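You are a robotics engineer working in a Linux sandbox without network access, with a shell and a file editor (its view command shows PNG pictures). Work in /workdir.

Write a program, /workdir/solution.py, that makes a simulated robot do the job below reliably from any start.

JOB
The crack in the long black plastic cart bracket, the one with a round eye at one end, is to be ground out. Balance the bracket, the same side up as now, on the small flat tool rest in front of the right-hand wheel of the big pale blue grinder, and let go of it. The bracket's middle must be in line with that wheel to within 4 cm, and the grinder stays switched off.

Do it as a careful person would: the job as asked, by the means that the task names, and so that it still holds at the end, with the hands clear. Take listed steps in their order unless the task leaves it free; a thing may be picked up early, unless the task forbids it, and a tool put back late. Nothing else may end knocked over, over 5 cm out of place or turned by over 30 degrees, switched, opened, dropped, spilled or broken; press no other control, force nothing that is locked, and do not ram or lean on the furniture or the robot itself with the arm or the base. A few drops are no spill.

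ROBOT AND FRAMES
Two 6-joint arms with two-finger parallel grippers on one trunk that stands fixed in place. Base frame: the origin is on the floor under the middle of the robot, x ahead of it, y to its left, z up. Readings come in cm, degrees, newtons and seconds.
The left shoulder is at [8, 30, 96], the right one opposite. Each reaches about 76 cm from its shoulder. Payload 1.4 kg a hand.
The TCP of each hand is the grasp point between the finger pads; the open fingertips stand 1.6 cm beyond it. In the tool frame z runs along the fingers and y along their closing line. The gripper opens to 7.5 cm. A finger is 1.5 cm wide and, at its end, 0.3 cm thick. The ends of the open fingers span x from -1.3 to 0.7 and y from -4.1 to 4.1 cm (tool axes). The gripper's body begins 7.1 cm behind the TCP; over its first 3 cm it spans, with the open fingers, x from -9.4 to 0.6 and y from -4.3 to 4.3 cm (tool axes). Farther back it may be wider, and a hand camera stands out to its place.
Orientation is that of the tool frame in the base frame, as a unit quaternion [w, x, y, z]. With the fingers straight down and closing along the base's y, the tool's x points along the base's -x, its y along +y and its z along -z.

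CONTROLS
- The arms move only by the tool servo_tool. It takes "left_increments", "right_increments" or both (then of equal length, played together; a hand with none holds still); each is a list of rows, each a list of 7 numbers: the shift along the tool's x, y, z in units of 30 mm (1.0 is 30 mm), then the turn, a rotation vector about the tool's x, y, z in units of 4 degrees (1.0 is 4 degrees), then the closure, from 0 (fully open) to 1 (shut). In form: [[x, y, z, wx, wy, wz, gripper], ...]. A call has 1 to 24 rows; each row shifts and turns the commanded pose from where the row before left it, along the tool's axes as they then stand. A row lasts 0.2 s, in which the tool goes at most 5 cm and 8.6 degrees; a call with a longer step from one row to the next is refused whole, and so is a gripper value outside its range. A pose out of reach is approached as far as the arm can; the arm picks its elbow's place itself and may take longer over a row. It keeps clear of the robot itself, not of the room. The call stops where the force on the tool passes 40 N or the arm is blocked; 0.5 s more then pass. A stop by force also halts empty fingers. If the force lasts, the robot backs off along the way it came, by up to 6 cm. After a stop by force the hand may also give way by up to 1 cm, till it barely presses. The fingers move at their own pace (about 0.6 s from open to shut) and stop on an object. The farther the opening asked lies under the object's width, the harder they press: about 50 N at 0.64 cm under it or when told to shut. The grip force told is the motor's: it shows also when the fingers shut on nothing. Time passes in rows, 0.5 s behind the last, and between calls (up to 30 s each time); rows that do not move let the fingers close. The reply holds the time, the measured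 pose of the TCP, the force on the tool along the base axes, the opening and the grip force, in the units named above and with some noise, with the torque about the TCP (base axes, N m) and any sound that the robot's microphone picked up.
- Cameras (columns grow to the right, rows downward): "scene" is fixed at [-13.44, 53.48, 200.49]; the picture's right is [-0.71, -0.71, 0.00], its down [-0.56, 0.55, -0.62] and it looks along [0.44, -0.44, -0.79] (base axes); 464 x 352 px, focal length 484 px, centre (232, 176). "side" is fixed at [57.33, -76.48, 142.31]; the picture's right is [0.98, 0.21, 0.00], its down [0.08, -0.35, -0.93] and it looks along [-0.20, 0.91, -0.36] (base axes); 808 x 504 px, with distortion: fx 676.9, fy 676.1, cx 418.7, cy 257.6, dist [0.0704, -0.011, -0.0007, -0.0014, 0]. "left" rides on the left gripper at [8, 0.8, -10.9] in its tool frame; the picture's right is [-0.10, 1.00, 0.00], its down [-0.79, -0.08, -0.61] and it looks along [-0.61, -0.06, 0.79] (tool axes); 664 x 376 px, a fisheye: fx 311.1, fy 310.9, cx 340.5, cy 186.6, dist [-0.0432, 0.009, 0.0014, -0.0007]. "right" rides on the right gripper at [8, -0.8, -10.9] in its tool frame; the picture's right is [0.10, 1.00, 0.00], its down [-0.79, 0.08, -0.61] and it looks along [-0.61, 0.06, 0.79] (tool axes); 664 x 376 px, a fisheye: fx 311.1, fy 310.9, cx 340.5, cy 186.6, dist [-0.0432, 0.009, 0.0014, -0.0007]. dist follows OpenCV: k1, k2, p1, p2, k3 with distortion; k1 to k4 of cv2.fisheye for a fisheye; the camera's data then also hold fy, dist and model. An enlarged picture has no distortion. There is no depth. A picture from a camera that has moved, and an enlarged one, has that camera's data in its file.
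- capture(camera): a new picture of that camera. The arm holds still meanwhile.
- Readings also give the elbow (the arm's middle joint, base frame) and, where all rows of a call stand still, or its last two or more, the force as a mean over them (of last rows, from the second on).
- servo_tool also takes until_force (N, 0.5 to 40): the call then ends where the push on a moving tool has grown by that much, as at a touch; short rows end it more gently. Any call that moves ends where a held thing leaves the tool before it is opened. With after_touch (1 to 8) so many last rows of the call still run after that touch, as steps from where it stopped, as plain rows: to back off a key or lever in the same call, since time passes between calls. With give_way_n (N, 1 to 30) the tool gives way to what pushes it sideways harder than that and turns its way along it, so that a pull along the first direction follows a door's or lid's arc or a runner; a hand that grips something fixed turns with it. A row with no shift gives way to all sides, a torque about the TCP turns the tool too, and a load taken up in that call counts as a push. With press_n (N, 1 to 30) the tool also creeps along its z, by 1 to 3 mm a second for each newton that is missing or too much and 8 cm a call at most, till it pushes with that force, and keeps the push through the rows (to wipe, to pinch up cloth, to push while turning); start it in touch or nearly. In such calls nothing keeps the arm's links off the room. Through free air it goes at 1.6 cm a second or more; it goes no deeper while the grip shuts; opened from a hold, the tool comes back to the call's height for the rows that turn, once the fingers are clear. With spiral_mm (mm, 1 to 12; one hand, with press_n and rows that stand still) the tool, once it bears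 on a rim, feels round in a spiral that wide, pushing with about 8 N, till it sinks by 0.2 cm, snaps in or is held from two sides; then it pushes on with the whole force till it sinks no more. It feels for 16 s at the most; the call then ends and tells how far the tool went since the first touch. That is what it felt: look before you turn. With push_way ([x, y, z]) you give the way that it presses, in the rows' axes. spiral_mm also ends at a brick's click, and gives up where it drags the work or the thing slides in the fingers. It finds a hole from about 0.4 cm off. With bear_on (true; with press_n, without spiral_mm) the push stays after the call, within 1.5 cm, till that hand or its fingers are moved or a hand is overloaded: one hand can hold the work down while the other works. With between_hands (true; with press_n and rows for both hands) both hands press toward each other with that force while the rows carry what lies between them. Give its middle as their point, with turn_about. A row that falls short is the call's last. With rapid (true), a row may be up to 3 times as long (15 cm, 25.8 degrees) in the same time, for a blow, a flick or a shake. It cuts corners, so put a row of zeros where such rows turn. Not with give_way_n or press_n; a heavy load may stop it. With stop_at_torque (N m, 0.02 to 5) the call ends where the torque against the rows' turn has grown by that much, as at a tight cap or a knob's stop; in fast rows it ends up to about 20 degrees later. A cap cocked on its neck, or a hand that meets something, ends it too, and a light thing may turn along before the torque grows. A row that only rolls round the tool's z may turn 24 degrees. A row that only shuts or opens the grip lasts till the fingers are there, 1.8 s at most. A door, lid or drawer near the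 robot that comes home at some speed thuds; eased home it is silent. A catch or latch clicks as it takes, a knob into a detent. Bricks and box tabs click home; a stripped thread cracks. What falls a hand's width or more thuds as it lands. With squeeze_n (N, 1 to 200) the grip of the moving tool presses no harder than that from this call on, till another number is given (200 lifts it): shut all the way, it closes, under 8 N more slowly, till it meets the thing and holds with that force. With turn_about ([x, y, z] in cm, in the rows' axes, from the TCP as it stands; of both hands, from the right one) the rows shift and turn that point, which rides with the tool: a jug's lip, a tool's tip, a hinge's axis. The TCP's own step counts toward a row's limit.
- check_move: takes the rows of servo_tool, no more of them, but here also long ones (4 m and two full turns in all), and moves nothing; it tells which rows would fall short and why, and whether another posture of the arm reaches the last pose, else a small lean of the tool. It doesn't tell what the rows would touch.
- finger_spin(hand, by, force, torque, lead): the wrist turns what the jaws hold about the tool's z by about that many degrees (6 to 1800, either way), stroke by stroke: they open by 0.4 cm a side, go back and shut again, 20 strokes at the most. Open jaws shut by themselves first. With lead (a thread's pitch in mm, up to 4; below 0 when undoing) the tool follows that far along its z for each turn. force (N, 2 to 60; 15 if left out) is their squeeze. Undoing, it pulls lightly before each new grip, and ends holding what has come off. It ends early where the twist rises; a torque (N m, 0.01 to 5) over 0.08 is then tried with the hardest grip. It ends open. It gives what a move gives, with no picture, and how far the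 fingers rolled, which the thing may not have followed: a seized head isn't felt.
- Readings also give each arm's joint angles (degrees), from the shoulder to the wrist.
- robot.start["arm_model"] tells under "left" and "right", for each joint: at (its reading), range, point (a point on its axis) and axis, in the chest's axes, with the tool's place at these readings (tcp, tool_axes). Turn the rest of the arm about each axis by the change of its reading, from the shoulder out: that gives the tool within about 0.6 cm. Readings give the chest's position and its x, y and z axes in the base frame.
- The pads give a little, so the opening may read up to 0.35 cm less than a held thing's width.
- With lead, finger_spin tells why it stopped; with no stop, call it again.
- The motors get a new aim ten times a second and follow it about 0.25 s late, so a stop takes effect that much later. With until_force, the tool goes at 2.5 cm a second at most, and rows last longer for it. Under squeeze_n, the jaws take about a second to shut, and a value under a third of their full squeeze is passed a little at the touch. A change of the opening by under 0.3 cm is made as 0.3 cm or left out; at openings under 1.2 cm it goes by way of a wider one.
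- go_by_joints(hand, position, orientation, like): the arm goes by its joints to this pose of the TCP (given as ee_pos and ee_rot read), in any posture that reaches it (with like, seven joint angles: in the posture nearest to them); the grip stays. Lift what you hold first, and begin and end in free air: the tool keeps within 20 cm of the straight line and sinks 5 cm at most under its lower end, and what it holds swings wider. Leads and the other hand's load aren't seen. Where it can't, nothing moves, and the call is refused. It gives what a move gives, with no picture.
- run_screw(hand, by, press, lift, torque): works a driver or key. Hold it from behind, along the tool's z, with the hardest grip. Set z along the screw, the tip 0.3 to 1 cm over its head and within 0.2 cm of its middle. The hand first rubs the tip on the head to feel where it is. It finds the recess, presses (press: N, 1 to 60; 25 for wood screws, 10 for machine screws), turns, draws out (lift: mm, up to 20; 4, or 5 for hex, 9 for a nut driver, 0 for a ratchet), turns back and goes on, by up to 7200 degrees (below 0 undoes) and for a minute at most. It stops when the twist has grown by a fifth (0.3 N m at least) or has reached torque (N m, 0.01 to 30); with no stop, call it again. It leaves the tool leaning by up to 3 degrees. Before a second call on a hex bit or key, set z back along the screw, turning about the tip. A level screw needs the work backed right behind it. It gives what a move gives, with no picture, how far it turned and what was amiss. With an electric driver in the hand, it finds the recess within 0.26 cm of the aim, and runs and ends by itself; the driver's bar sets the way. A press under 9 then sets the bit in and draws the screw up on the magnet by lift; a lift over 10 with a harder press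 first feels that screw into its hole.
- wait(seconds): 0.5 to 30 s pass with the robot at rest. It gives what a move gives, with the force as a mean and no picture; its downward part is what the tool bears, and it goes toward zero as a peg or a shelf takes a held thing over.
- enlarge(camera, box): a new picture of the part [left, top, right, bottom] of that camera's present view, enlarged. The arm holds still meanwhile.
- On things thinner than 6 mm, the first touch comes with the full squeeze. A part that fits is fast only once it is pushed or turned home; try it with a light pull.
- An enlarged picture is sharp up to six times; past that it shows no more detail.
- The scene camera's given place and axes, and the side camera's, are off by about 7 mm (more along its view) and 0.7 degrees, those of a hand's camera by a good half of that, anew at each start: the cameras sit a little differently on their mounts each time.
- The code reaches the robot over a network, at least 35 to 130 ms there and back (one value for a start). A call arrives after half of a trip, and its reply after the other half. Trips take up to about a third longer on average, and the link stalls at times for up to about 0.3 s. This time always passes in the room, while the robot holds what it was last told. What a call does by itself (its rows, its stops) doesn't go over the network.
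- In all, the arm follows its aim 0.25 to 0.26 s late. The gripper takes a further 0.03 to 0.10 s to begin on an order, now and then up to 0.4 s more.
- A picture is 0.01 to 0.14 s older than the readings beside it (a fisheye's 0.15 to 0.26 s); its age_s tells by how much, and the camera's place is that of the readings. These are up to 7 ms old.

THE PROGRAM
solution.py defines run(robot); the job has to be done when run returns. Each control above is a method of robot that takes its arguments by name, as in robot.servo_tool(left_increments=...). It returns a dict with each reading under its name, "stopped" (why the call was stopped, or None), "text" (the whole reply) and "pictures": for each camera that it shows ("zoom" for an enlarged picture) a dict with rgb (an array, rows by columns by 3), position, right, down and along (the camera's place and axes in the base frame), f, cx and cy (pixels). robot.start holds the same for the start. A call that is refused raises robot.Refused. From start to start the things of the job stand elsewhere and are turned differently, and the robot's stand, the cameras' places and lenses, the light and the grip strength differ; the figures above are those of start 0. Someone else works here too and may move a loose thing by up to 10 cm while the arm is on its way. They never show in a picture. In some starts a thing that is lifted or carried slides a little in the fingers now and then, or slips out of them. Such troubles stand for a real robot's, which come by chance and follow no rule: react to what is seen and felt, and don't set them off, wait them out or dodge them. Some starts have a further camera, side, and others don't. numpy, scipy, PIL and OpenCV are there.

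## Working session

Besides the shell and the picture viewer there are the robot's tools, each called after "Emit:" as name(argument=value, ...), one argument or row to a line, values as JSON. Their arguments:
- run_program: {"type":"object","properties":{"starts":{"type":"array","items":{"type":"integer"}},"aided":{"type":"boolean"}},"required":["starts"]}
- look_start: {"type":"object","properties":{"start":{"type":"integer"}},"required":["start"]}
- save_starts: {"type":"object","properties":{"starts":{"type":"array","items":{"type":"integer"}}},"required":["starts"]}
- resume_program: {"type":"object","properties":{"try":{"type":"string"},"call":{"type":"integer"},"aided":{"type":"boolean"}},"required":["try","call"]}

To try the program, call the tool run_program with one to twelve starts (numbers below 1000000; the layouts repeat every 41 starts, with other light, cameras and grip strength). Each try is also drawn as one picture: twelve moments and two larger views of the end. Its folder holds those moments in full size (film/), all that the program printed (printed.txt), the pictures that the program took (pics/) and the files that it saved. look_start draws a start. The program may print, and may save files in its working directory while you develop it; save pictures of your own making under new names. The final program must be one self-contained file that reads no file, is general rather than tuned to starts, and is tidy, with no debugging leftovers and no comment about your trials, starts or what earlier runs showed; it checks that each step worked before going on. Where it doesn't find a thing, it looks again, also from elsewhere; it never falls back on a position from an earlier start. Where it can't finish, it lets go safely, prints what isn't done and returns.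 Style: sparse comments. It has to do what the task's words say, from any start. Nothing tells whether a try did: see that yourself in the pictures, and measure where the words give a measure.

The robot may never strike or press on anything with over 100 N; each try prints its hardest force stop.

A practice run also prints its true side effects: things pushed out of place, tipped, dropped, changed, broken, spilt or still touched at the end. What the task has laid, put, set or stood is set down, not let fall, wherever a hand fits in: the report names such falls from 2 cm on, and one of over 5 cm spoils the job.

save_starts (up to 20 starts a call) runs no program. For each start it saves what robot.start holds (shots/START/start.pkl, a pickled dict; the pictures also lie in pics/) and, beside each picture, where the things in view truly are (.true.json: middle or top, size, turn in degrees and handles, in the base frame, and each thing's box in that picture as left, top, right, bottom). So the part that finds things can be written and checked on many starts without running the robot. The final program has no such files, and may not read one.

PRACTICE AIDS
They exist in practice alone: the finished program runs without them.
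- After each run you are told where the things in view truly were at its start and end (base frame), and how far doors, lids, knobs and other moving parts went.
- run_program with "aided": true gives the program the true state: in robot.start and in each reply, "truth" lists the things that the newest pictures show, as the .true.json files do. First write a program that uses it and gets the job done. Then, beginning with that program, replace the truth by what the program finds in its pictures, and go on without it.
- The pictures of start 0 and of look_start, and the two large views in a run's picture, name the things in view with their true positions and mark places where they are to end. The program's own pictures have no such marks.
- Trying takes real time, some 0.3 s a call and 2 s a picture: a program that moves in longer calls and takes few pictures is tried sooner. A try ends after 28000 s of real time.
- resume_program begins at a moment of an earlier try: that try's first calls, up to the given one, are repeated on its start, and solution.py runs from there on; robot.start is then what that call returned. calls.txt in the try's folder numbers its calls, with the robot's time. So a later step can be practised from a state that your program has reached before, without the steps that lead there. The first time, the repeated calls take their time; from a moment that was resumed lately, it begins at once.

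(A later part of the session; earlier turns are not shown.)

View /workdir/tmp/a.png

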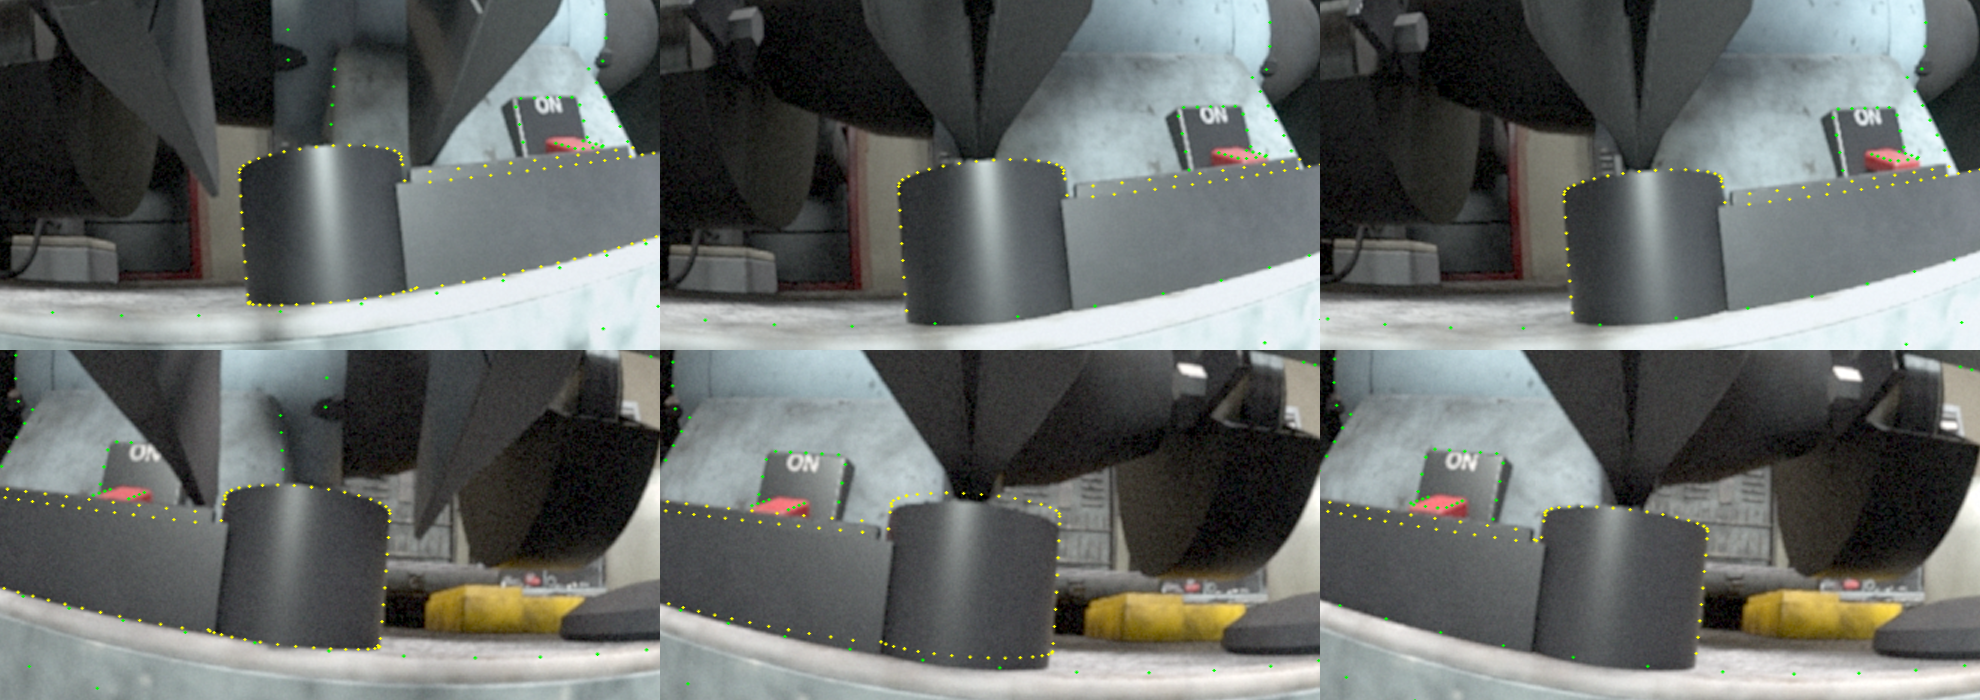

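```bash
cd /workdir; ls; ls tmp runs; cat tmp/base.py; cat tmp/vis.py
```

```text
pics
runs
shots
solution.py
start0
tmp
runs:
002_start1
005_start1
006_start0
006_start1
006_start4
006_start9
007_start0
007_start4
008_start15
008_start3
008_start7
008_start8
009_start4
009_start8

tmp:
D.pkl
F.pkl
X.pkl
a.png
b.png
ba.py
base.py
c1.pkl
c1.py
c1.txt
c2.py
c3.py
exp.py
f1.py
kin.py
list.py
m.py
mod.py
modx.py
mont.py
o.txt
o1.py
o2.py
reach.py
show.py
vis.py
import numpy as np, pickle, json
from scipy.spatial.transform import Rotation as Rot
np.set_printoptions(precision=2,suppress=True,linewidth=200)
DOWN=np.diag([-1.,1,-1])
def ori(tilt,az=0,roll=0): return Rot.from_euler('xyz',[0,-tilt,az],degrees=True).as_matrix()@DOWN@Rot.from_euler('z',roll,degrees=True).as_matrix()
def quat(q): return Rot.from_quat(np.roll(q,-1)).as_matrix()
class Hand:
    def __init__(s,robot,name):
        s.robot,s.name,s.r,s.grip=robot,name,robot.start,0.0
    def get(s,k): return np.array(s.r[f'{s.name}_{k}'])
    @property
    def p(s): return s.get('ee_pos')
    @property
    def R(s): return quat(s.get('ee_rot'))
    def rows(s,rows,**k):
        for i in range(0,len(rows),24):
            s.r=s.robot.servo_tool(**{s.name+'_increments':[[float(v) for v in r] for r in rows[i:i+24]]},**k)
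            if s.r['stopped']: note('STOP',s.r['stopped']); break
    def move(s,p,R=None,step=2.5,turn=5,settle=2,**k):
        p0,R0=s.p,s.R; R=R0 if R is None else R
        w=Rot.from_matrix(R0.T@R).as_rotvec(); d=np.array(p,float)-p0
        n=int(max(1,np.ceil(np.linalg.norm(d)/step),np.ceil(np.degrees(np.linalg.norm(w))/turn)))
        rows=[]
        for i in range(n):
            Ri=R0@Rot.from_rotvec(w*i/n).as_matrix()
            rows.append([*(Ri.T@d/n/3),*(np.degrees(w)/n/4),s.grip])
        s.rows(rows+[[0]*6+[s.grip]]*settle,**k)
        note(s.name,'to',np.array(p),'err',s.p-p,np.degrees(Rot.from_matrix(s.R@R.T).as_rotvec()),'F',s.get('contact_force'),'q',s.get('joint angles'), [l for l in s.r['text'].split('\n') if 'reach' in l])
    def setgrip(s,g,**k):
        s.grip=g; s.rows([[0]*6+[g]]*4,**k)
LOG=[]
def snap(robot,h,cam=None,box=None):
    r=robot.enlarge(camera=cam or h.name,box=box) if box else robot.capture(camera=cam or h.name)
    pic=list(r['pictures'].values())[0]
    LOG.append(dict(cam=cam or h.name,pic=pic,read={k:v for k,v in h.r.items() if k not in('pictures','truth')},truth=r.get('truth')))
    pickle.dump(LOG,open('log.pkl','wb'))
    return pic
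def proj(p, X):
    d = np.array(X, float) - p['position']
    return np.array([d @ p['right'], d @ p['down']]) / (d @ p['along']) * p['f'] + [p['cx'], p['cy']]
def zoom(robot,h,cam,X,r):
    sc=robot.start['pictures'][cam]; H, W = sc['rgb'].shape[:2]
    c = proj(sc, X)
    w = r * sc['f'] / np.linalg.norm(X - sc['position']); hh = w * H / W
    x0 = np.clip(c[0] - w, 0, max(W - 2*w, 0)); y0 = np.clip(c[1] - hh, 0, max(H - 2*hh, 0))
    return snap(robot,h,cam,[int(x0), int(y0), int(min(W, x0 + 2*w)), int(min(H, y0 + 2*hh))])
def truth(robot):
    T = {t['name']: t for t in robot.start['truth']}
    if 'backing pad' in T: off = np.array(T['backing pad']['centre']) - [58.5, -12.1, 91.2]
    else: off=np.array(T['big grinder switch']['pivot'])-[58.4,12.5,94.7]
    b=T['cracked cart bracket']; a=np.radians(b['yaw']); u=np.array([np.cos(a),np.sin(a),0])
    return off,np.array(b['centre'])-7.7*u+[0,0,1.9],u
def note(*a):
    with open('notes.txt','a') as f: print(*a,file=f)
import cv2
import numpy as np
from scipy.spatial import ConvexHull
from scipy.spatial.transform import Rotation as Rot


def pose(R=np.eye(3), t=(0, 0, 0)):
    T = np.eye(4)
    T[:3, :3], T[:3, 3] = R, t
    return T


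def nudge(x):
    """Pose from a shift (cm) and a rotation vector (degrees)."""
    return pose(Rot.from_rotvec(x[3:6], degrees=True).as_matrix(), x[:3])


def flat(x, y, yaw):
    return nudge([x, y, 0, 0, 0, yaw])


def apply(T, P):
    return P @ np.swapaxes(T[..., :3, :3], -1, -2) + T[..., None, :3, 3]


def unit(v):
    return v / np.maximum(np.linalg.norm(v, axis=-1, keepdims=True), 1e-9)


inv = np.linalg.inv


class Shape:
    """Edge samples to look for, and convex solids that hide them."""

    def __init__(self):
        self.edges, self.solids, self.rods = [], [], []

    def line(self, a, b, n, tag=None):
        a, b = np.array(a, float), np.array(b, float)
        s = (np.arange(n)[:, None] + 0.5) / n
        self.edges.append((a + s * (b - a), np.tile(unit(b - a), (n, 1)), tag))

    def arc(self, centre, u, v, r, a0, a1, n, tag=None):
        a = np.radians(a0 + (a1 - a0) * (np.arange(n)[:, None] + 0.5) / n)
        u, v = np.array(u, float), np.array(v, float)
        self.edges.append((centre + r * (np.cos(a) * u + np.sin(a) * v), np.cos(a) * v - np.sin(a) * u, tag))

    def solid(self, corners):
        self.solids.append(np.unique(ConvexHull(corners).equations.round(5), axis=0))

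    def block(self, xs, ys, zs, T=np.eye(4)):
        self.solid(apply(T, np.array([[x, y, z] for x in xs for y in ys for z in zs], float)))

    def drum(self, a, b, r, r2=None):
        a, b = np.array(a, float), np.array(b, float)
        u = np.array([1., 0, 0]); v = np.cross(unit(b - a), u)
        ang = np.arange(24)[:, None] * np.pi / 12
        ring = np.cos(ang) * u + np.sin(ang) * v
        self.solid(np.r_[a + r * ring, b + (r2 or r) * ring])

    def rod(self, a, b, r, n, tag=None):
        self.rods.append((np.array(a, float), np.array(b, float), r, n, tag))

    def samples(self, eye):
        out = list(self.edges)
        for a, b, r, n, tag in self.rods:
            w = unit(b - a)
            d = eye - a - w * ((eye - a) @ w)
            c = min(r / np.linalg.norm(d), 1.0)
            s = (np.arange(n)[:, None] + 0.5) / n
            for side in (1, -1):
                out.append((a + s * (b - a) + r * (c * unit(d) + side * np.sqrt(1 - c * c) * np.cross(w, unit(d))), np.tile(w * side, (n, 1)), tag))
        return np.vstack([e[0] for e in out]), np.vstack([e[1] for e in out]), np.concatenate([[e[2]] * len(e[0]) for e in out])

    def hides(self, eye, P, margin):
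        hidden = np.zeros(len(P), bool)
        for E in self.solids:
            start = E[:, :3] @ eye + E[:, 3] - margin
            rate = (P - eye) @ E[:, :3].T
            rate[np.abs(rate) < 1e-9] = 1e-9
            t = -start / rate
            enter = np.where(rate < 0, t, 0).max(1).clip(0)
            leave = np.where(rate > 0, t, 1).min(1).clip(None, 1)
            hidden |= enter < leave
        return hidden


class View:
    def __init__(self, pic):
        self.pic = pic
        self.pose = pose(np.c_[pic['right'], pic['down'], pic['along']], pic['position'])
        rgb = pic['rgb'].astype(np.float32)
        self.img = np.log(cv2.GaussianBlur(rgb, (0, 0), 0.8) + 20)
        self.h, self.w = rgb.shape[:2]

    def pixels(self, X):
        p = self.pic
        x, y, z = X[..., 0], X[..., 1], X[..., 2]
        if p.get('model') == 'fisheye':
            r = np.maximum(np.hypot(x, y), 1e-9)
            a = np.arctan2(r, z)
            k = a * np.polyval(np.r_[p['dist'][::-1], 1], a * a) / r
        else:
            k = 1 / np.maximum(z, 1e-3)
            if 'dist' in p:
                k = k * np.polyval([p['dist'][1], p['dist'][0], 1], np.minimum((x * x + y * y) * k * k, 2))
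        return np.stack([x * k * p['f'] + p['cx'] - 0.5, y * k * p.get('fy', p['f']) + p['cy'] - 0.5], -1)

    def inside(self, uv, border=3):
        ok = (uv[..., 0] > border) & (uv[..., 0] < self.w - 1 - border) & (uv[..., 1] > border) & (uv[..., 1] < self.h - 1 - border)
        if self.pic.get('model') == 'fisheye':
            ok &= np.hypot(uv[..., 0] - self.pic['cx'], uv[..., 1] - self.pic['cy']) < 1.0 * self.pic['f']
        return ok

    def at(self, img, uv):
        uv = uv.astype(np.float32)
        return cv2.remap(img, uv[..., 0], uv[..., 1], cv2.INTER_LINEAR, borderMode=cv2.BORDER_REPLICATE)

    def visible(self, shapes, poses, i):
        P, T, tag = shapes[i].samples(inv(poses[i])[:3, 3])
        X = apply(poses[i], P)
        ok = self.inside(self.pixels(X))
        for j, (other, at) in enumerate(zip(shapes, poses)):
            back = inv(at)
            ok[ok] = ~other.hides(back[:3, 3], apply(back, X[ok]), -0.03 if j == i else 0.1)
        return P, T, tag, ok

    def profile(self, X, Xt, reach):
        uv = self.pixels(X)
        along = unit(self.pixels(Xt) - uv)
        normal = along[:, ::-1] * [1, -1]
        s = np.arange(-reach - 1, reach + 1.1, 0.5)
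        line = uv[:, None] + s[:, None] * normal[:, None]
        v = sum(self.at(self.img, line + k * along[:, None]) for k in (-2, -1, 0, 1, 2)) / 5
        return uv, normal, s[2:-2], (v[:, 4:] - v[:, :-4]) / 2

    def edges_near(self, X, Xt, reach):
        """The strongest picture edges across each sample: offsets in pixels and weights."""
        uv, normal, s, g = self.profile(X, Xt, reach)
        m = np.sqrt((g * g).mean(-1))
        a, b, c = m[:, :-2], m[:, 1:-1], m[:, 2:]
        peak = np.where((b > a) & (b >= c), b, 0)
        where = s[1:-1] + 0.25 * (a - c) / np.minimum(a - 2 * b + c, -1e-9) * (peak > 0)
        best = np.argsort(-peak, 1)[:, :5]
        peak, where = np.take_along_axis(peak, best, 1), np.take_along_axis(where, best, 1)
        return uv, normal, where, peak ** 2 / (peak ** 2 + 0.05 ** 2)


def fit(view, shapes, place, x, sigma, spreads=(5, 3, 2, 1.2, 1)):
    """Fit the parameters x of place(x), the shapes' poses in the camera frame, to the picture's edges."""
    x, sigma = np.array(x, float), np.array(sigma, float)
    for spread in spreads:
        poses = place(x)
        seen = [view.visible(shapes, poses, i) if s.edges else None for i, s in enumerate(shapes)]
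        used = [i for i, s in enumerate(seen) if s is not None]

        def points(x, ahead=0.0):
            poses = place(x)
            return np.vstack([apply(poses[i], (seen[i][0] + ahead * seen[i][1])[seen[i][3]]) for i in used])

        X = points(x)
        if len(X) < 10:
            return x, np.zeros(len(shapes))
        uv, normal, where, strength = view.edges_near(X, points(x, 0.05), int(2.5 * spread + 1))
        across = lambda x: ((view.pixels(points(x)) - uv) * normal).sum(1)
        J = np.stack([across(x + 0.01 * e) / 0.01 for e in np.eye(len(x))], 1)
        x0 = x
        for _ in range(6):
            r = where - (J @ (x - x0))[:, None]
            w = strength * np.exp(-0.5 * (r / spread) ** 2)
            w /= w.sum(1, keepdims=True) + 0.15
            H = J.T @ (J * w.sum(1)[:, None]) / spread ** 2 + np.diag(sigma ** -2)
            x = x + np.linalg.solve(H, J.T @ (w * r).sum(1) / spread ** 2 - x / sigma ** 2)
    owner = np.concatenate([np.full(seen[i][3].sum(), i) for i in used])
    return x, np.array([w[owner == i].sum() / max((owner == i).sum(), 15) for i in range(len(shapes))])
```

```bash
cd /workdir/tmp; cat modx.py; cat exp.py; cat show.py m.py
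```

```text
D0=dict(bw=1.45,bh=2.7,b0=2.2,er=2.4,hole=0.75,rv=1.1,rw=0.15,rh=3.0,r1=11.0,crack=14.8,
 mr=8.2,ml=8.3,br=8.5,bl=10.5,ly0=-5.4,ly1=5.4,a0=-7.,a1=9.,a2=51.,a3=68.,a4=102.,a5=108.,
 px=-9.9,py=11.4,pz=1.0,qx0=-8.3,qy0=9.0,qx1=-6.,qy1=7.0,
 sx=-8.8,sw=1.7,sz0=2.2,sz1=7.3,pl=2.4,pw=0.7,pt=0.4,
 rx0=-14.7,rx1=-10.3,ry0=-27.,ry1=-18.,rz=13.3,rt=0.5,wr=10.1,ww=1.25,
 dx0=-9.4,dz0=22.9,dx1=-7.45,dz1=26.1,dw=2.3,ex=-15.3,ez=-3.,pipx=-17.,pipz=-2.4,pipr=0.8,
 lx0=-14.7,lx1=-10.3,ly=18.,lyy=28.,lz=13.3)
X,Y,Z=np.eye(3)
def bracket(d):
    g=type('D',(),d); s=Shape()
    s.drum([0,0,0],[0,0,3.8],g.er); s.block([g.b0,17.8],[-g.bw,g.bw],[0,g.bh])
    s.rod([0,0,0],[0,0,3.8],g.er,8,'eye')
    s.arc(0*Z,X,Y,g.er,0,360,36,'eyebot'); s.arc(3.8*Z,X,Y,g.er,0,360,36,'eyetop'); s.arc(3.8*Z,X,Y,g.hole,0,360,12,'hole')
    for v in (-1,1):
        for w in (0,g.bh): s.line([2.5,v*g.bw,w],[17.8,v*g.bw,w],25,'bar%d'%(w>0))
        s.line([17.8,v*g.bw,0],[17.8,v*g.bw,g.bh],5,'end')
        s.block([2.4,g.r1],[v*g.rv-g.rw,v*g.rv+g.rw],[g.bh,g.rh])
        for k in (-1,1): s.line([2.5,v*g.rv+k*g.rw,g.rh],[g.r1,v*g.rv+k*g.rw,g.rh],10,'rib')
    for w in (0,g.bh): s.line([17.8,-g.bw,w],[17.8,g.bw,w],5,'end')
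    return s
def grinder(d):
    g=type('D',(),d); s=Shape(); A=16.2*Z
    s.drum(A-g.ml*Y,A+g.ml*Y,g.mr); s.rod(A-g.ml*Y,A+g.ml*Y,g.mr,12,'motor')
    for k in (-1,1):
        s.drum(A+k*g.ml*Y,A+k*g.bl*Y,g.br-.3); s.drum(A+k*g.bl*Y,A+k*20*Y,6.5,4)
        s.drum(A+(k*22.5-g.ww)*Y,A+(k*22.5+g.ww)*Y,g.wr)
        for j in (-1,1): s.arc(A+(k*22.5+j*g.ww)*Y,-X,Z,g.wr,-15,35,10,'wheel')
        s.arc(A+k*g.ml*Y,-X,Z,g.mr+.05,-50,110,16,'seam')
    on=lambda a,y:A+y*Y+g.mr*(np.sin(np.radians(a))*Z-np.cos(np.radians(a))*X)
    for i,a in enumerate((g.a0,g.a1,g.a2,g.a3,g.a4,g.a5)): s.line(on(a,g.ly0),on(a,g.ly1),12,'label%d'%i)
    for y in (g.ly0,g.ly1):
        for a,b in ((g.a0,g.a1),(g.a2,g.a3),(g.a4,g.a5)): s.arc(A+y*Y,-X,Z,g.mr,a,b,4,'labelside')
    s.block([g.px,-g.px],[-g.py,g.py],[0,g.pz])
    s.line([g.px,-g.py,0],[g.px,g.py,0],24,'plate0'); s.line([g.px,-g.py,g.pz],[g.px,g.py,g.pz],24,'plate1')
    s.solid([[i*x,j*y,z] for i in(-1,1) for j in(-1,1) for x,y,z in((g.qx0,g.qy0,g.pz),(g.qx1,g.qy1,10))])
    s.line([g.qx0,-g.qy0,g.pz],[g.qx0,g.qy0,g.pz],16,'ped0')
    for k in (-1,1):
        s.line([g.px,k*g.py,0],[0,k*g.py,0],8,'plate0s')
        s.line([g.qx0,k*g.qy0,g.pz],[g.qx1,k*g.qy1,10],10,'ped')
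        s.line([g.sx,-2+k*g.sw,g.sz0],[g.sx,-2+k*g.sw,g.sz1],6,'sw')
    for z in (g.sz0,g.sz1): s.line([g.sx,-2-g.sw,z],[g.sx,-2+g.sw,z],5,'sw')
    s.block([g.sx,-6],[-2-g.sw,-2+g.sw],[g.sz0,g.sz1])
    T=nudge([-8.6,-2,4.7,0,-25,0]); s.block([-g.pl,0],[-g.pw,g.pw],[-g.pt,g.pt],T)
    f=lambda *p:apply(T,np.array([p],float))[0]
    for k in (-1,1):
        s.line(f(-g.pl,k*g.pw,g.pt),f(-.6,k*g.pw,g.pt),4,'paddle'); s.line(f(-g.pl,-g.pw,k*g.pt),f(-g.pl,g.pw,k*g.pt),3,'paddle')
    for (x0,x1,y0,y1,z,tag) in((g.rx0,g.rx1,g.ry0,g.ry1,g.rz,'rest'),(g.lx0,g.lx1,g.ly,g.lyy,g.lz,'lrest')):
        s.block([x0,x1],[y0,y1],[z-g.rt,z])
        for zz in (z,z-g.rt):
            for x in (x0,x1): s.line([x,y0,zz],[x,y1,zz],12,tag)
            for y in (y0,y1): s.line([x0,y,zz],[x1,y,zz],6,tag)
    c=[[g.dx0,-22.5-g.dw,g.dz0],[g.dx0,-22.5+g.dw,g.dz0],[g.dx1,-22.5+g.dw,g.dz1],[g.dx1,-22.5-g.dw,g.dz1]]
    for i in range(4): s.line(c[i],c[i-1],6,'defl')
    s.block([g.ex,40],[-60,60],[g.ez,-0.15])
    s.line([g.ex,-25,0],[g.ex,25,0],30,'bench0'); s.line([g.ex,-25,g.ez],[g.ex,25,g.ez],30,'bench1')
    s.rod([g.pipx,-25,g.pipz],[g.pipx,5,g.pipz],g.pipr,15,'pipe')
    return s
F0=dict(fx=0.5,z0=1.4,t0=0.17,t1=0.6,t2=0.87,t3=2.28,b0=-0.8,b1=-1.2,b2=-2.2,b3=-3.5,zb=-6.25)
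def fingers(d,o,edges=True):
    g=type('D',(),d); s=Shape()
    for k in (-1,1):
        y=k*o/2
        out=[[g.fx,y+k*t,z] for t,z in((g.t0,g.z0),(g.t1,-1.1),(g.t2,-1.8),(g.t3,-5.3))]
        back=[[x,y,z] for x,z in((g.b0,1.4),(g.b1,0.4),(g.b2,-1.4),(g.b3,-3))]
        if edges:
            for a,b,n in zip(out,out[1:],(10,2,10)): s.line(a,b,n,'out')
            s.line([g.fx,y,g.z0],out[0],4,'tip')
            if o>3:
                for a,b,n in zip(back,back[1:],(5,6,4)): s.line(a,b,n,'back')
        else:
            s.solid(out+back+[[g.fx,y,g.z0],[g.fx,y,-6.3],[g.fx,y+2.4*k,-6.3],[-6,y,-6.3],[-6,y+2.4*k,-6.3]])
    if not edges: s.block([-9.4,1.0],[-6.5,6.5],[-10,-6.0])
    return s
def patches(d):
    g=type('D',(),d); A=16.2*Z
    grid=lambda a,b,n,m:[q.ravel()[:,None] for q in np.meshgrid(np.linspace(*a,n),np.linspace(*b,m))]
    def on(angles,ys,r,n,m):
        a,y=grid(np.radians(angles),ys,n,m); return A+y*Y+(r+0.05)*(np.sin(a)*Z-np.cos(a)*X)
    def wall(x,ys,zs,n,m):
        y,z=grid(ys,zs,n,m); return x*X+y*Y+z*Z
    def floor(xs,ys,z,n,m):
        x,y=grid(xs,ys,n,m); return x*X+y*Y+z*Z
    P={}
    P['pale']=np.r_[on([14,40],[-9,9],g.mr,3,10),on([-25,110],[-7,7],g.mr,10,2),on([-25,110],[-9.5,9.5],g.br,10,2),on([-28,-12],[-5,5],g.mr,2,6)]
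    P['red']=on([-4,6],[-4.9,4.9],g.mr,3,10)
    P['band']=on([55,64],[-4.9,4.9],g.mr,2,6)
    P['cone']=np.r_[on([-40,100],[-13,13],6.3,8,2),on([-40,100],[-17,17],5.3,8,2)]
    P['rim']=on([-8,30],[-22.5,22.5],g.wr,8,2)
    P['guard']=on([-75,-35],[-22.5,22.5],11.6,6,2)
    P['ped']=np.r_[wall(-7.6,[1,6],[4.5,7.5],4,3),wall(-7.6,[-6.5,-4.8],[4.5,7.5],2,3)]
    P['sw']=wall(g.sx-.05,[-3.2,-.8],[5.6,6.8],2,3)
    P['paddle']=floor([-10.4,-10.3],[-2.3,-1.7],4.4,2,3)
    P['bench']=floor([-15,-11],[14,30],0,3,6)
    P['apron']=wall(g.ex-.05,[-20,20],[-1.5,-.6],10,2)
    return P

D={'bw': 1.48, 'bh': 2.82, 'b0': 2.2, 'er': 2.4, 'hole': 0.74, 'rv': 1.1, 'rw': 0.15, 'rh': 3.15, 'r1': 11.0, 'crack': 14.8, 'mr': 8.21, 'ml': 9.41, 'br': 8.5, 'bl': 10.5, 'ly0': -5.41, 'ly1': 5.78, 'a0': -7.77, 'a1': 8.61, 'a2': 51.15, 'a3': 64.23, 'a4': 93.73, 'a5': 99.29, 'px': -9.7, 'py': 10.92, 'pz': 0.78, 'qx0': -7.95, 'qy0': 9.02, 'qx1': -6.32, 'qy1': 7.31, 'sx': -8.58, 'sw': 1.93, 'sz0': 2.21, 'sz1': 7.02, 'pl': 2.42, 'pw': 0.82, 'pt': 0.31, 'rx0': -14.78, 'rx1': -10.28, 'ry0': -27.07, 'ry1': -18.0, 'rz': 13.3, 'rt': 0.45, 'wr': 10.0, 'ww': 1.14, 'dx0': -9.42, 'dz0': 23.02, 'dx1': -7.47, 'dz1': 26.16, 'dw': 2.48, 'ex': -15.71, 'ez': -3.57, 'pipx': -17.22, 'pipz': -2.17, 'pipr': 0.66, 'lx0': -14.56, 'lx1': -10.1, 'ly': 18.05, 'lyy': 27.58, 'lz': 13.3}
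F={'fx': 0.77, 'z0': 1.23, 't0': 0.16, 't1': 0.56, 't2': 0.8, 't3': 2.25, 'b0': -0.66, 'b1': -1.63, 'b2': -2.75, 'b3': -3.65, 'zb': -6.25}
def corr(T,x): return pose(nudge(x)[:3,:3]@T[:3,:3],T[:3,3]+x[:3])
GR,BR=grinder(D),bracket(D)
class Eye:
    def __init__(s,robot,h,G,B):
        s.robot,s.h,s.G,s.B,s.x,s.M=robot,h,G,B,np.zeros(6),None
    def calib(s):
        v=View(snap(s.robot,s.h,box=[160,110,520,376])); M=inv(v.pose)@pose(s.h.R,s.h.p)
        x,q=fit(v,[fingers(F,float(s.h.get('opening')))],lambda x:[nudge(x)@M],np.zeros(6),[.25]*3+[.3]*3,(12,8,5,3,2,1.2,1))
        s.M=nudge(x)@M; note('calib',x,q)
    def look(s,n=1,free=False):
        v=View(snap(s.robot,s.h)); S=[GR,BR,fingers(F,float(s.h.get('opening')),False)]
        def place(x):
            C=inv(corr(v.pose,s.x+x[:6]))@s.G
            return [C,s.M@s.H@nudge(x[6:]) if free else C@s.B@flat(*x[6:]),s.M]
        sig=np.array([.5,.5,.5,1.5,1.5,1.5]+([.3,.3,.3,3,3,3] if free else [.1,.1,.5])); rng=np.random.default_rng(0)
        c=[fit(v,S,place,rng.normal(size=len(sig))*sig*(k>0),sig,(8,5,3,2,1.2,1) if k else (4,3,2,1.2,1)) for k in range(n)]
        x,q=max(c,key=lambda c:2*c[1][0]+c[1][1]); P=place(x); s.x=s.x+x[:6]
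        if not free: s.B=s.B@flat(*x[6:])
        s.T=inv(P[0])@s.M; s.H=inv(s.M)@P[1]; LOG[-1]['P']=P; pickle.dump(LOG,open('log.pkl','wb'))
        tip=apply(inv(s.H),np.array([[.75,0,1.35]]))[0]; Bg=s.T@s.H
        note('look',len(LOG)-1,s.x,q[:2],'tip in bracket',tip,'bracket',Bg[:3,3],Rot.from_matrix(Bg[:3,:3]).as_euler('xyz',degrees=True),'open',s.h.get('opening'),s.h.get('finger_force'))
    def go(s,T,**k):
        h=s.h; h.move(h.p+T[:3,3]-s.T[:3,3],T[:3,:3]@s.T[:3,:3].T@h.R,**k)
def run(robot):
    off,eye,u=truth(robot)
    h=Hand(robot,'left' if u[1]<0 else 'right'); sg=1 if h.name=='left' else -1
    G=pose(t=off+[67,14.5,90]); yaw=np.degrees(np.arctan2(u[1],u[0])); B=inv(G)@nudge([eye[0],eye[1],90,0,0,yaw])
    e=Eye(robot,h,G,B); tilt=68
    h.move([27,sg*30,100],ori(20))
    h.move([38+off[0],eye[1],105],ori(55)); e.calib(); e.look(12)
    def at(v,w):
        az=np.degrees(np.arctan2(e.B[1,0],e.B[0,0]))+90*sg; R=ori(tilt,az)
        return pose(R,apply(e.B,np.array([[0,sg*v,w]]))[0]-R@[.75,0,1.35])
    e.go(at(-7,7)); e.look(6)
    h.setgrip(0.15)
    e.go(at(-2,5)); e.look(3)
    e.go(at(.7,4.3),step=1); e.look(2)
    e.go(at(.7,3.6),step=.5); e.look()
    for i in range(6):
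        T=at(.7,3); T[2,3]=e.T[2,3]-0.25; e.go(T); e.look()
    h.setgrip(1); e.look(free=True)
    h.move(h.p+[-.5,0,1.5],step=.5); e.look(3,True)
    h.move(h.p+[0,0,2],step=.5); e.look(3,True)
    h.r=robot.wait(seconds=10); e.look(3,True)
    h.move(h.p+[0,0,-3],step=.5); e.look(3,True)
import sys,pickle
from vis import *
exec(open('modx.py').read()); from mod import draw,tile
ims=[]
for a in sys.argv[2:]:
    d,ii=a.split(':'); L=pickle.load(open(f'../runs/{d}/log.pkl','rb'))
    for i in map(int,ii.split(',')):
        l=L[i]; v=View(l['pic']); im=draw(v,[grinder(D),bracket(D),fingers(F,l['read'][l['cam']+'_opening'],False)],l['P'],1.5,flip=True) if 'P' in l else draw(v,[],[],1.5,flip=True)
        ims.append(im[150:500,170:830])
tile(ims,int(sys.argv[1]),'a.png')
import sys,cv2,numpy as np
# m.py out cols scale gamma files...
out,cols,sc,g=sys.argv[1],int(sys.argv[2]),float(sys.argv[3]),float(sys.argv[4])
ims=[]
for f in sys.argv[5:]:
    im=cv2.imread(f); im=(255*(im/255)**g).astype('uint8')
    im=cv2.resize(im,None,fx=sc,fy=sc,interpolation=cv2.INTER_AREA if sc<1 else cv2.INTER_CUBIC)
    cv2.putText(im,f.split('/')[1][-9:]+' '+f.split('/')[-1][:-4],(3,12),0,0.4,(0,255,255),1); ims.append(im)
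h=max(i.shape[0] for i in ims);w=max(i.shape[1] for i in ims)
ims=[cv2.copyMakeBorder(i,0,h-i.shape[0],0,w-i.shape[1],0) for i in ims]
while len(ims)%cols: ims.append(ims[0]*0)
cv2.imwrite(out,np.vstack([np.hstack(ims[i:i+cols]) for i in range(0,len(ims),cols)]))
```

```bash
cd /workdir/tmp; cat kin.py reach.py; sed -n '/def patches/,$p' mod.py
```

```text
import numpy as np, pickle
from scipy.spatial.transform import Rotation as Rot
from scipy.optimize import least_squares
class Arm:
    def __init__(s, model, chest):
        idx=[0,1,3,4,5,6]
        s.at=np.array(model['at'])[idx]; s.rng=np.array(model['range'])[idx]
        s.pt=np.array(model['point'])[idx]+chest; s.ax=np.array(model['axis'])[idx]; s.ax/=np.linalg.norm(s.ax,axis=1)[:,None]
        s.tcp=np.array(model['tcp'])+chest; s.R=Rot.from_matrix(np.array(model['tool_axes']).T).as_matrix()
    def fk(s,q,full=False):
        R=np.eye(3); t=np.zeros(3); P=[];A=[];F=[]
        for a,p,d in zip(s.ax,s.pt,np.radians(q-s.at)):
            P.append(R@p+t);A.append(R@a)
            K=np.array([[0,-a[2],a[1]],[a[2],0,-a[0]],[-a[1],a[0],0]])
            r=np.eye(3)+np.sin(d)*K+(1-np.cos(d))*K@K
            t=t+R@(p-r@p); R=R@r; F.append((R,t))
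        if full: return R@s.tcp+t,R@s.R,np.array(P),np.array(A),F
        return R@s.tcp+t,R@s.R
    def ik(s,p,R,q0=None,margin=0):
        q=(s.at if q0 is None else q0).copy()
        for it in range(60):
            pp,RR,P,A,F=s.fk(q,True)
            e=np.r_[p-pp,20*Rot.from_matrix(R@RR.T).as_rotvec()]
            if np.abs(e).max()<0.01: break
            J=np.vstack([np.cross(A,pp-P).T,20*A.T])
            dq=np.linalg.solve(J.T@J+1.0*np.eye(6),J.T@e)
            dq*=min(1,0.4/np.abs(dq).max())
            q=np.clip(q+np.degrees(dq),s.rng[:,0]+margin,s.rng[:,1]-margin)
        return q,np.linalg.norm(e)
d=pickle.load(open('/workdir/shots/0/start.pkl','rb'))
ARMS={h:Arm(d['arm_model'][h],np.array(d['chest position'])) for h in ('left','right')}
def frame(z,y):
    z=np.array(z,float);z/=np.linalg.norm(z);y=np.array(y,float);y-=z*(y@z);y/=np.linalg.norm(y)
    return np.c_[np.cross(y,z),y,z]
if __name__=='__main__':
    np.set_printoptions(precision=1,suppress=True,linewidth=200)
    for hand,p in (('left',[59,8,91.6]),('left',[54,8,91.6]),('right',[59,8,91.6]),('left',[57.7,-12,102.5]),('right',[57.7,-7,102.5]),('right',[52.7,-7,102.5])):
      for sgn in (1,-1):
        print(hand,p,'tool y sign',sgn,' rows: lean about x (z_y), cols: lean about y 0..70')
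        for b in range(-60,61,15):
            row=''
            for a in range(0,71,5):
                R=Rot.from_euler('xy',[b,-a],degrees=True).as_matrix()@frame([0,0,-1],[sgn,0,0])
                q,e=ARMS[hand].ik(np.array(p,float),R,margin=2)
                row+=' #' if e<0.1 else ' .'
            print('%4d'%b,row)
from kin import *
def ori(tilt,az): return Rot.from_euler('yz',[-tilt,az],degrees=True).as_matrix()@frame([0,0,-1],[0,1,0])
cases=[('left',[59,13.9,93.4]),('left',[59,3,93.4]),('left',[49,14,93.4]),('left',[49,28,93.4]),('left',[59.1,-5.9,106.7]),('left',[54.1,-5.9,106.7]),('left',[49.1,4,106.7]),('left',[59.1,-0.9,106.7]),
('right',[59,4.9,93.4]),('right',[59,15,93.4]),('right',[54.6,14.7,93.4]),('right',[49,-2,93.4]),('right',[59.1,-15,106.7]),('right',[49.1,-20,106.7]),('right',[59.1,-5.9,106.7]),('right',[59,24,93.4])]
out=[]
for hand,p in cases:
    L=['%-5s %-26s'%(hand,p)]
    for az in range(-40,41,10):
        row=''
        for t in range(20,86,5):
            q,e=ARMS[hand].ik(np.array(p,float),ori(t,az),margin=2)
            row+=('#' if q[2]>25 else '+') if e<0.1 else '.'
        L.append('%4d %-27s'%(az,row))
    out.append(L)
print('cols tilt 20..85')
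for i in range(0,len(out),4):
    for r in zip(*out[i:i+4]): print(''.join(r))
def patches(d):
    g=type('D',(),d); A=16.2*Z
    grid=lambda a,b,n,m:[q.ravel()[:,None] for q in np.meshgrid(np.linspace(*a,n),np.linspace(*b,m))]
    def on(angles,ys,r,n,m):
        a,y=grid(np.radians(angles),ys,n,m); return A+y*Y+(r+0.05)*(np.sin(a)*Z-np.cos(a)*X)
    def wall(x,ys,zs,n,m):
        y,z=grid(ys,zs,n,m); return x*X+y*Y+z*Z
    def floor(xs,ys,z,n,m):
        x,y=grid(xs,ys,n,m); return x*X+y*Y+z*Z
    P={}
    P['pale']=np.r_[on([14,40],[-9,9],g.mr,3,10),on([-25,110],[-7,7],g.mr,10,2),on([-25,110],[-9.5,9.5],g.br,10,2),on([-28,-12],[-5,5],g.mr,2,6)]
    P['red']=on([-4,6],[-4.9,4.9],g.mr,3,10)
    P['band']=on([55,64],[-4.9,4.9],g.mr,2,6)
    P['cone']=np.r_[on([-40,100],[-13,13],6.3,8,2),on([-40,100],[-17,17],5.3,8,2)]
    P['rim']=on([-8,30],[-22.5,22.5],g.wr,8,2)
    P['guard']=on([-75,-35],[-22.5,22.5],11.6,6,2)
    P['ped']=np.r_[wall(-7.6,[1,6],[4.5,7.5],4,3),wall(-7.6,[-6.5,-4.8],[4.5,7.5],2,3)]
    P['sw']=wall(g.sx-.05,[-3.2,-.8],[5.6,6.8],2,3)
    P['paddle']=floor([-10.4,-10.3],[-2.3,-1.7],4.4,2,3)
    P['bench']=floor([-15,-11],[14,30],0,3,6)
    P['apron']=wall(g.ex-.05,[-20,20],[-1.5,-.6],10,2)
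    return P
```

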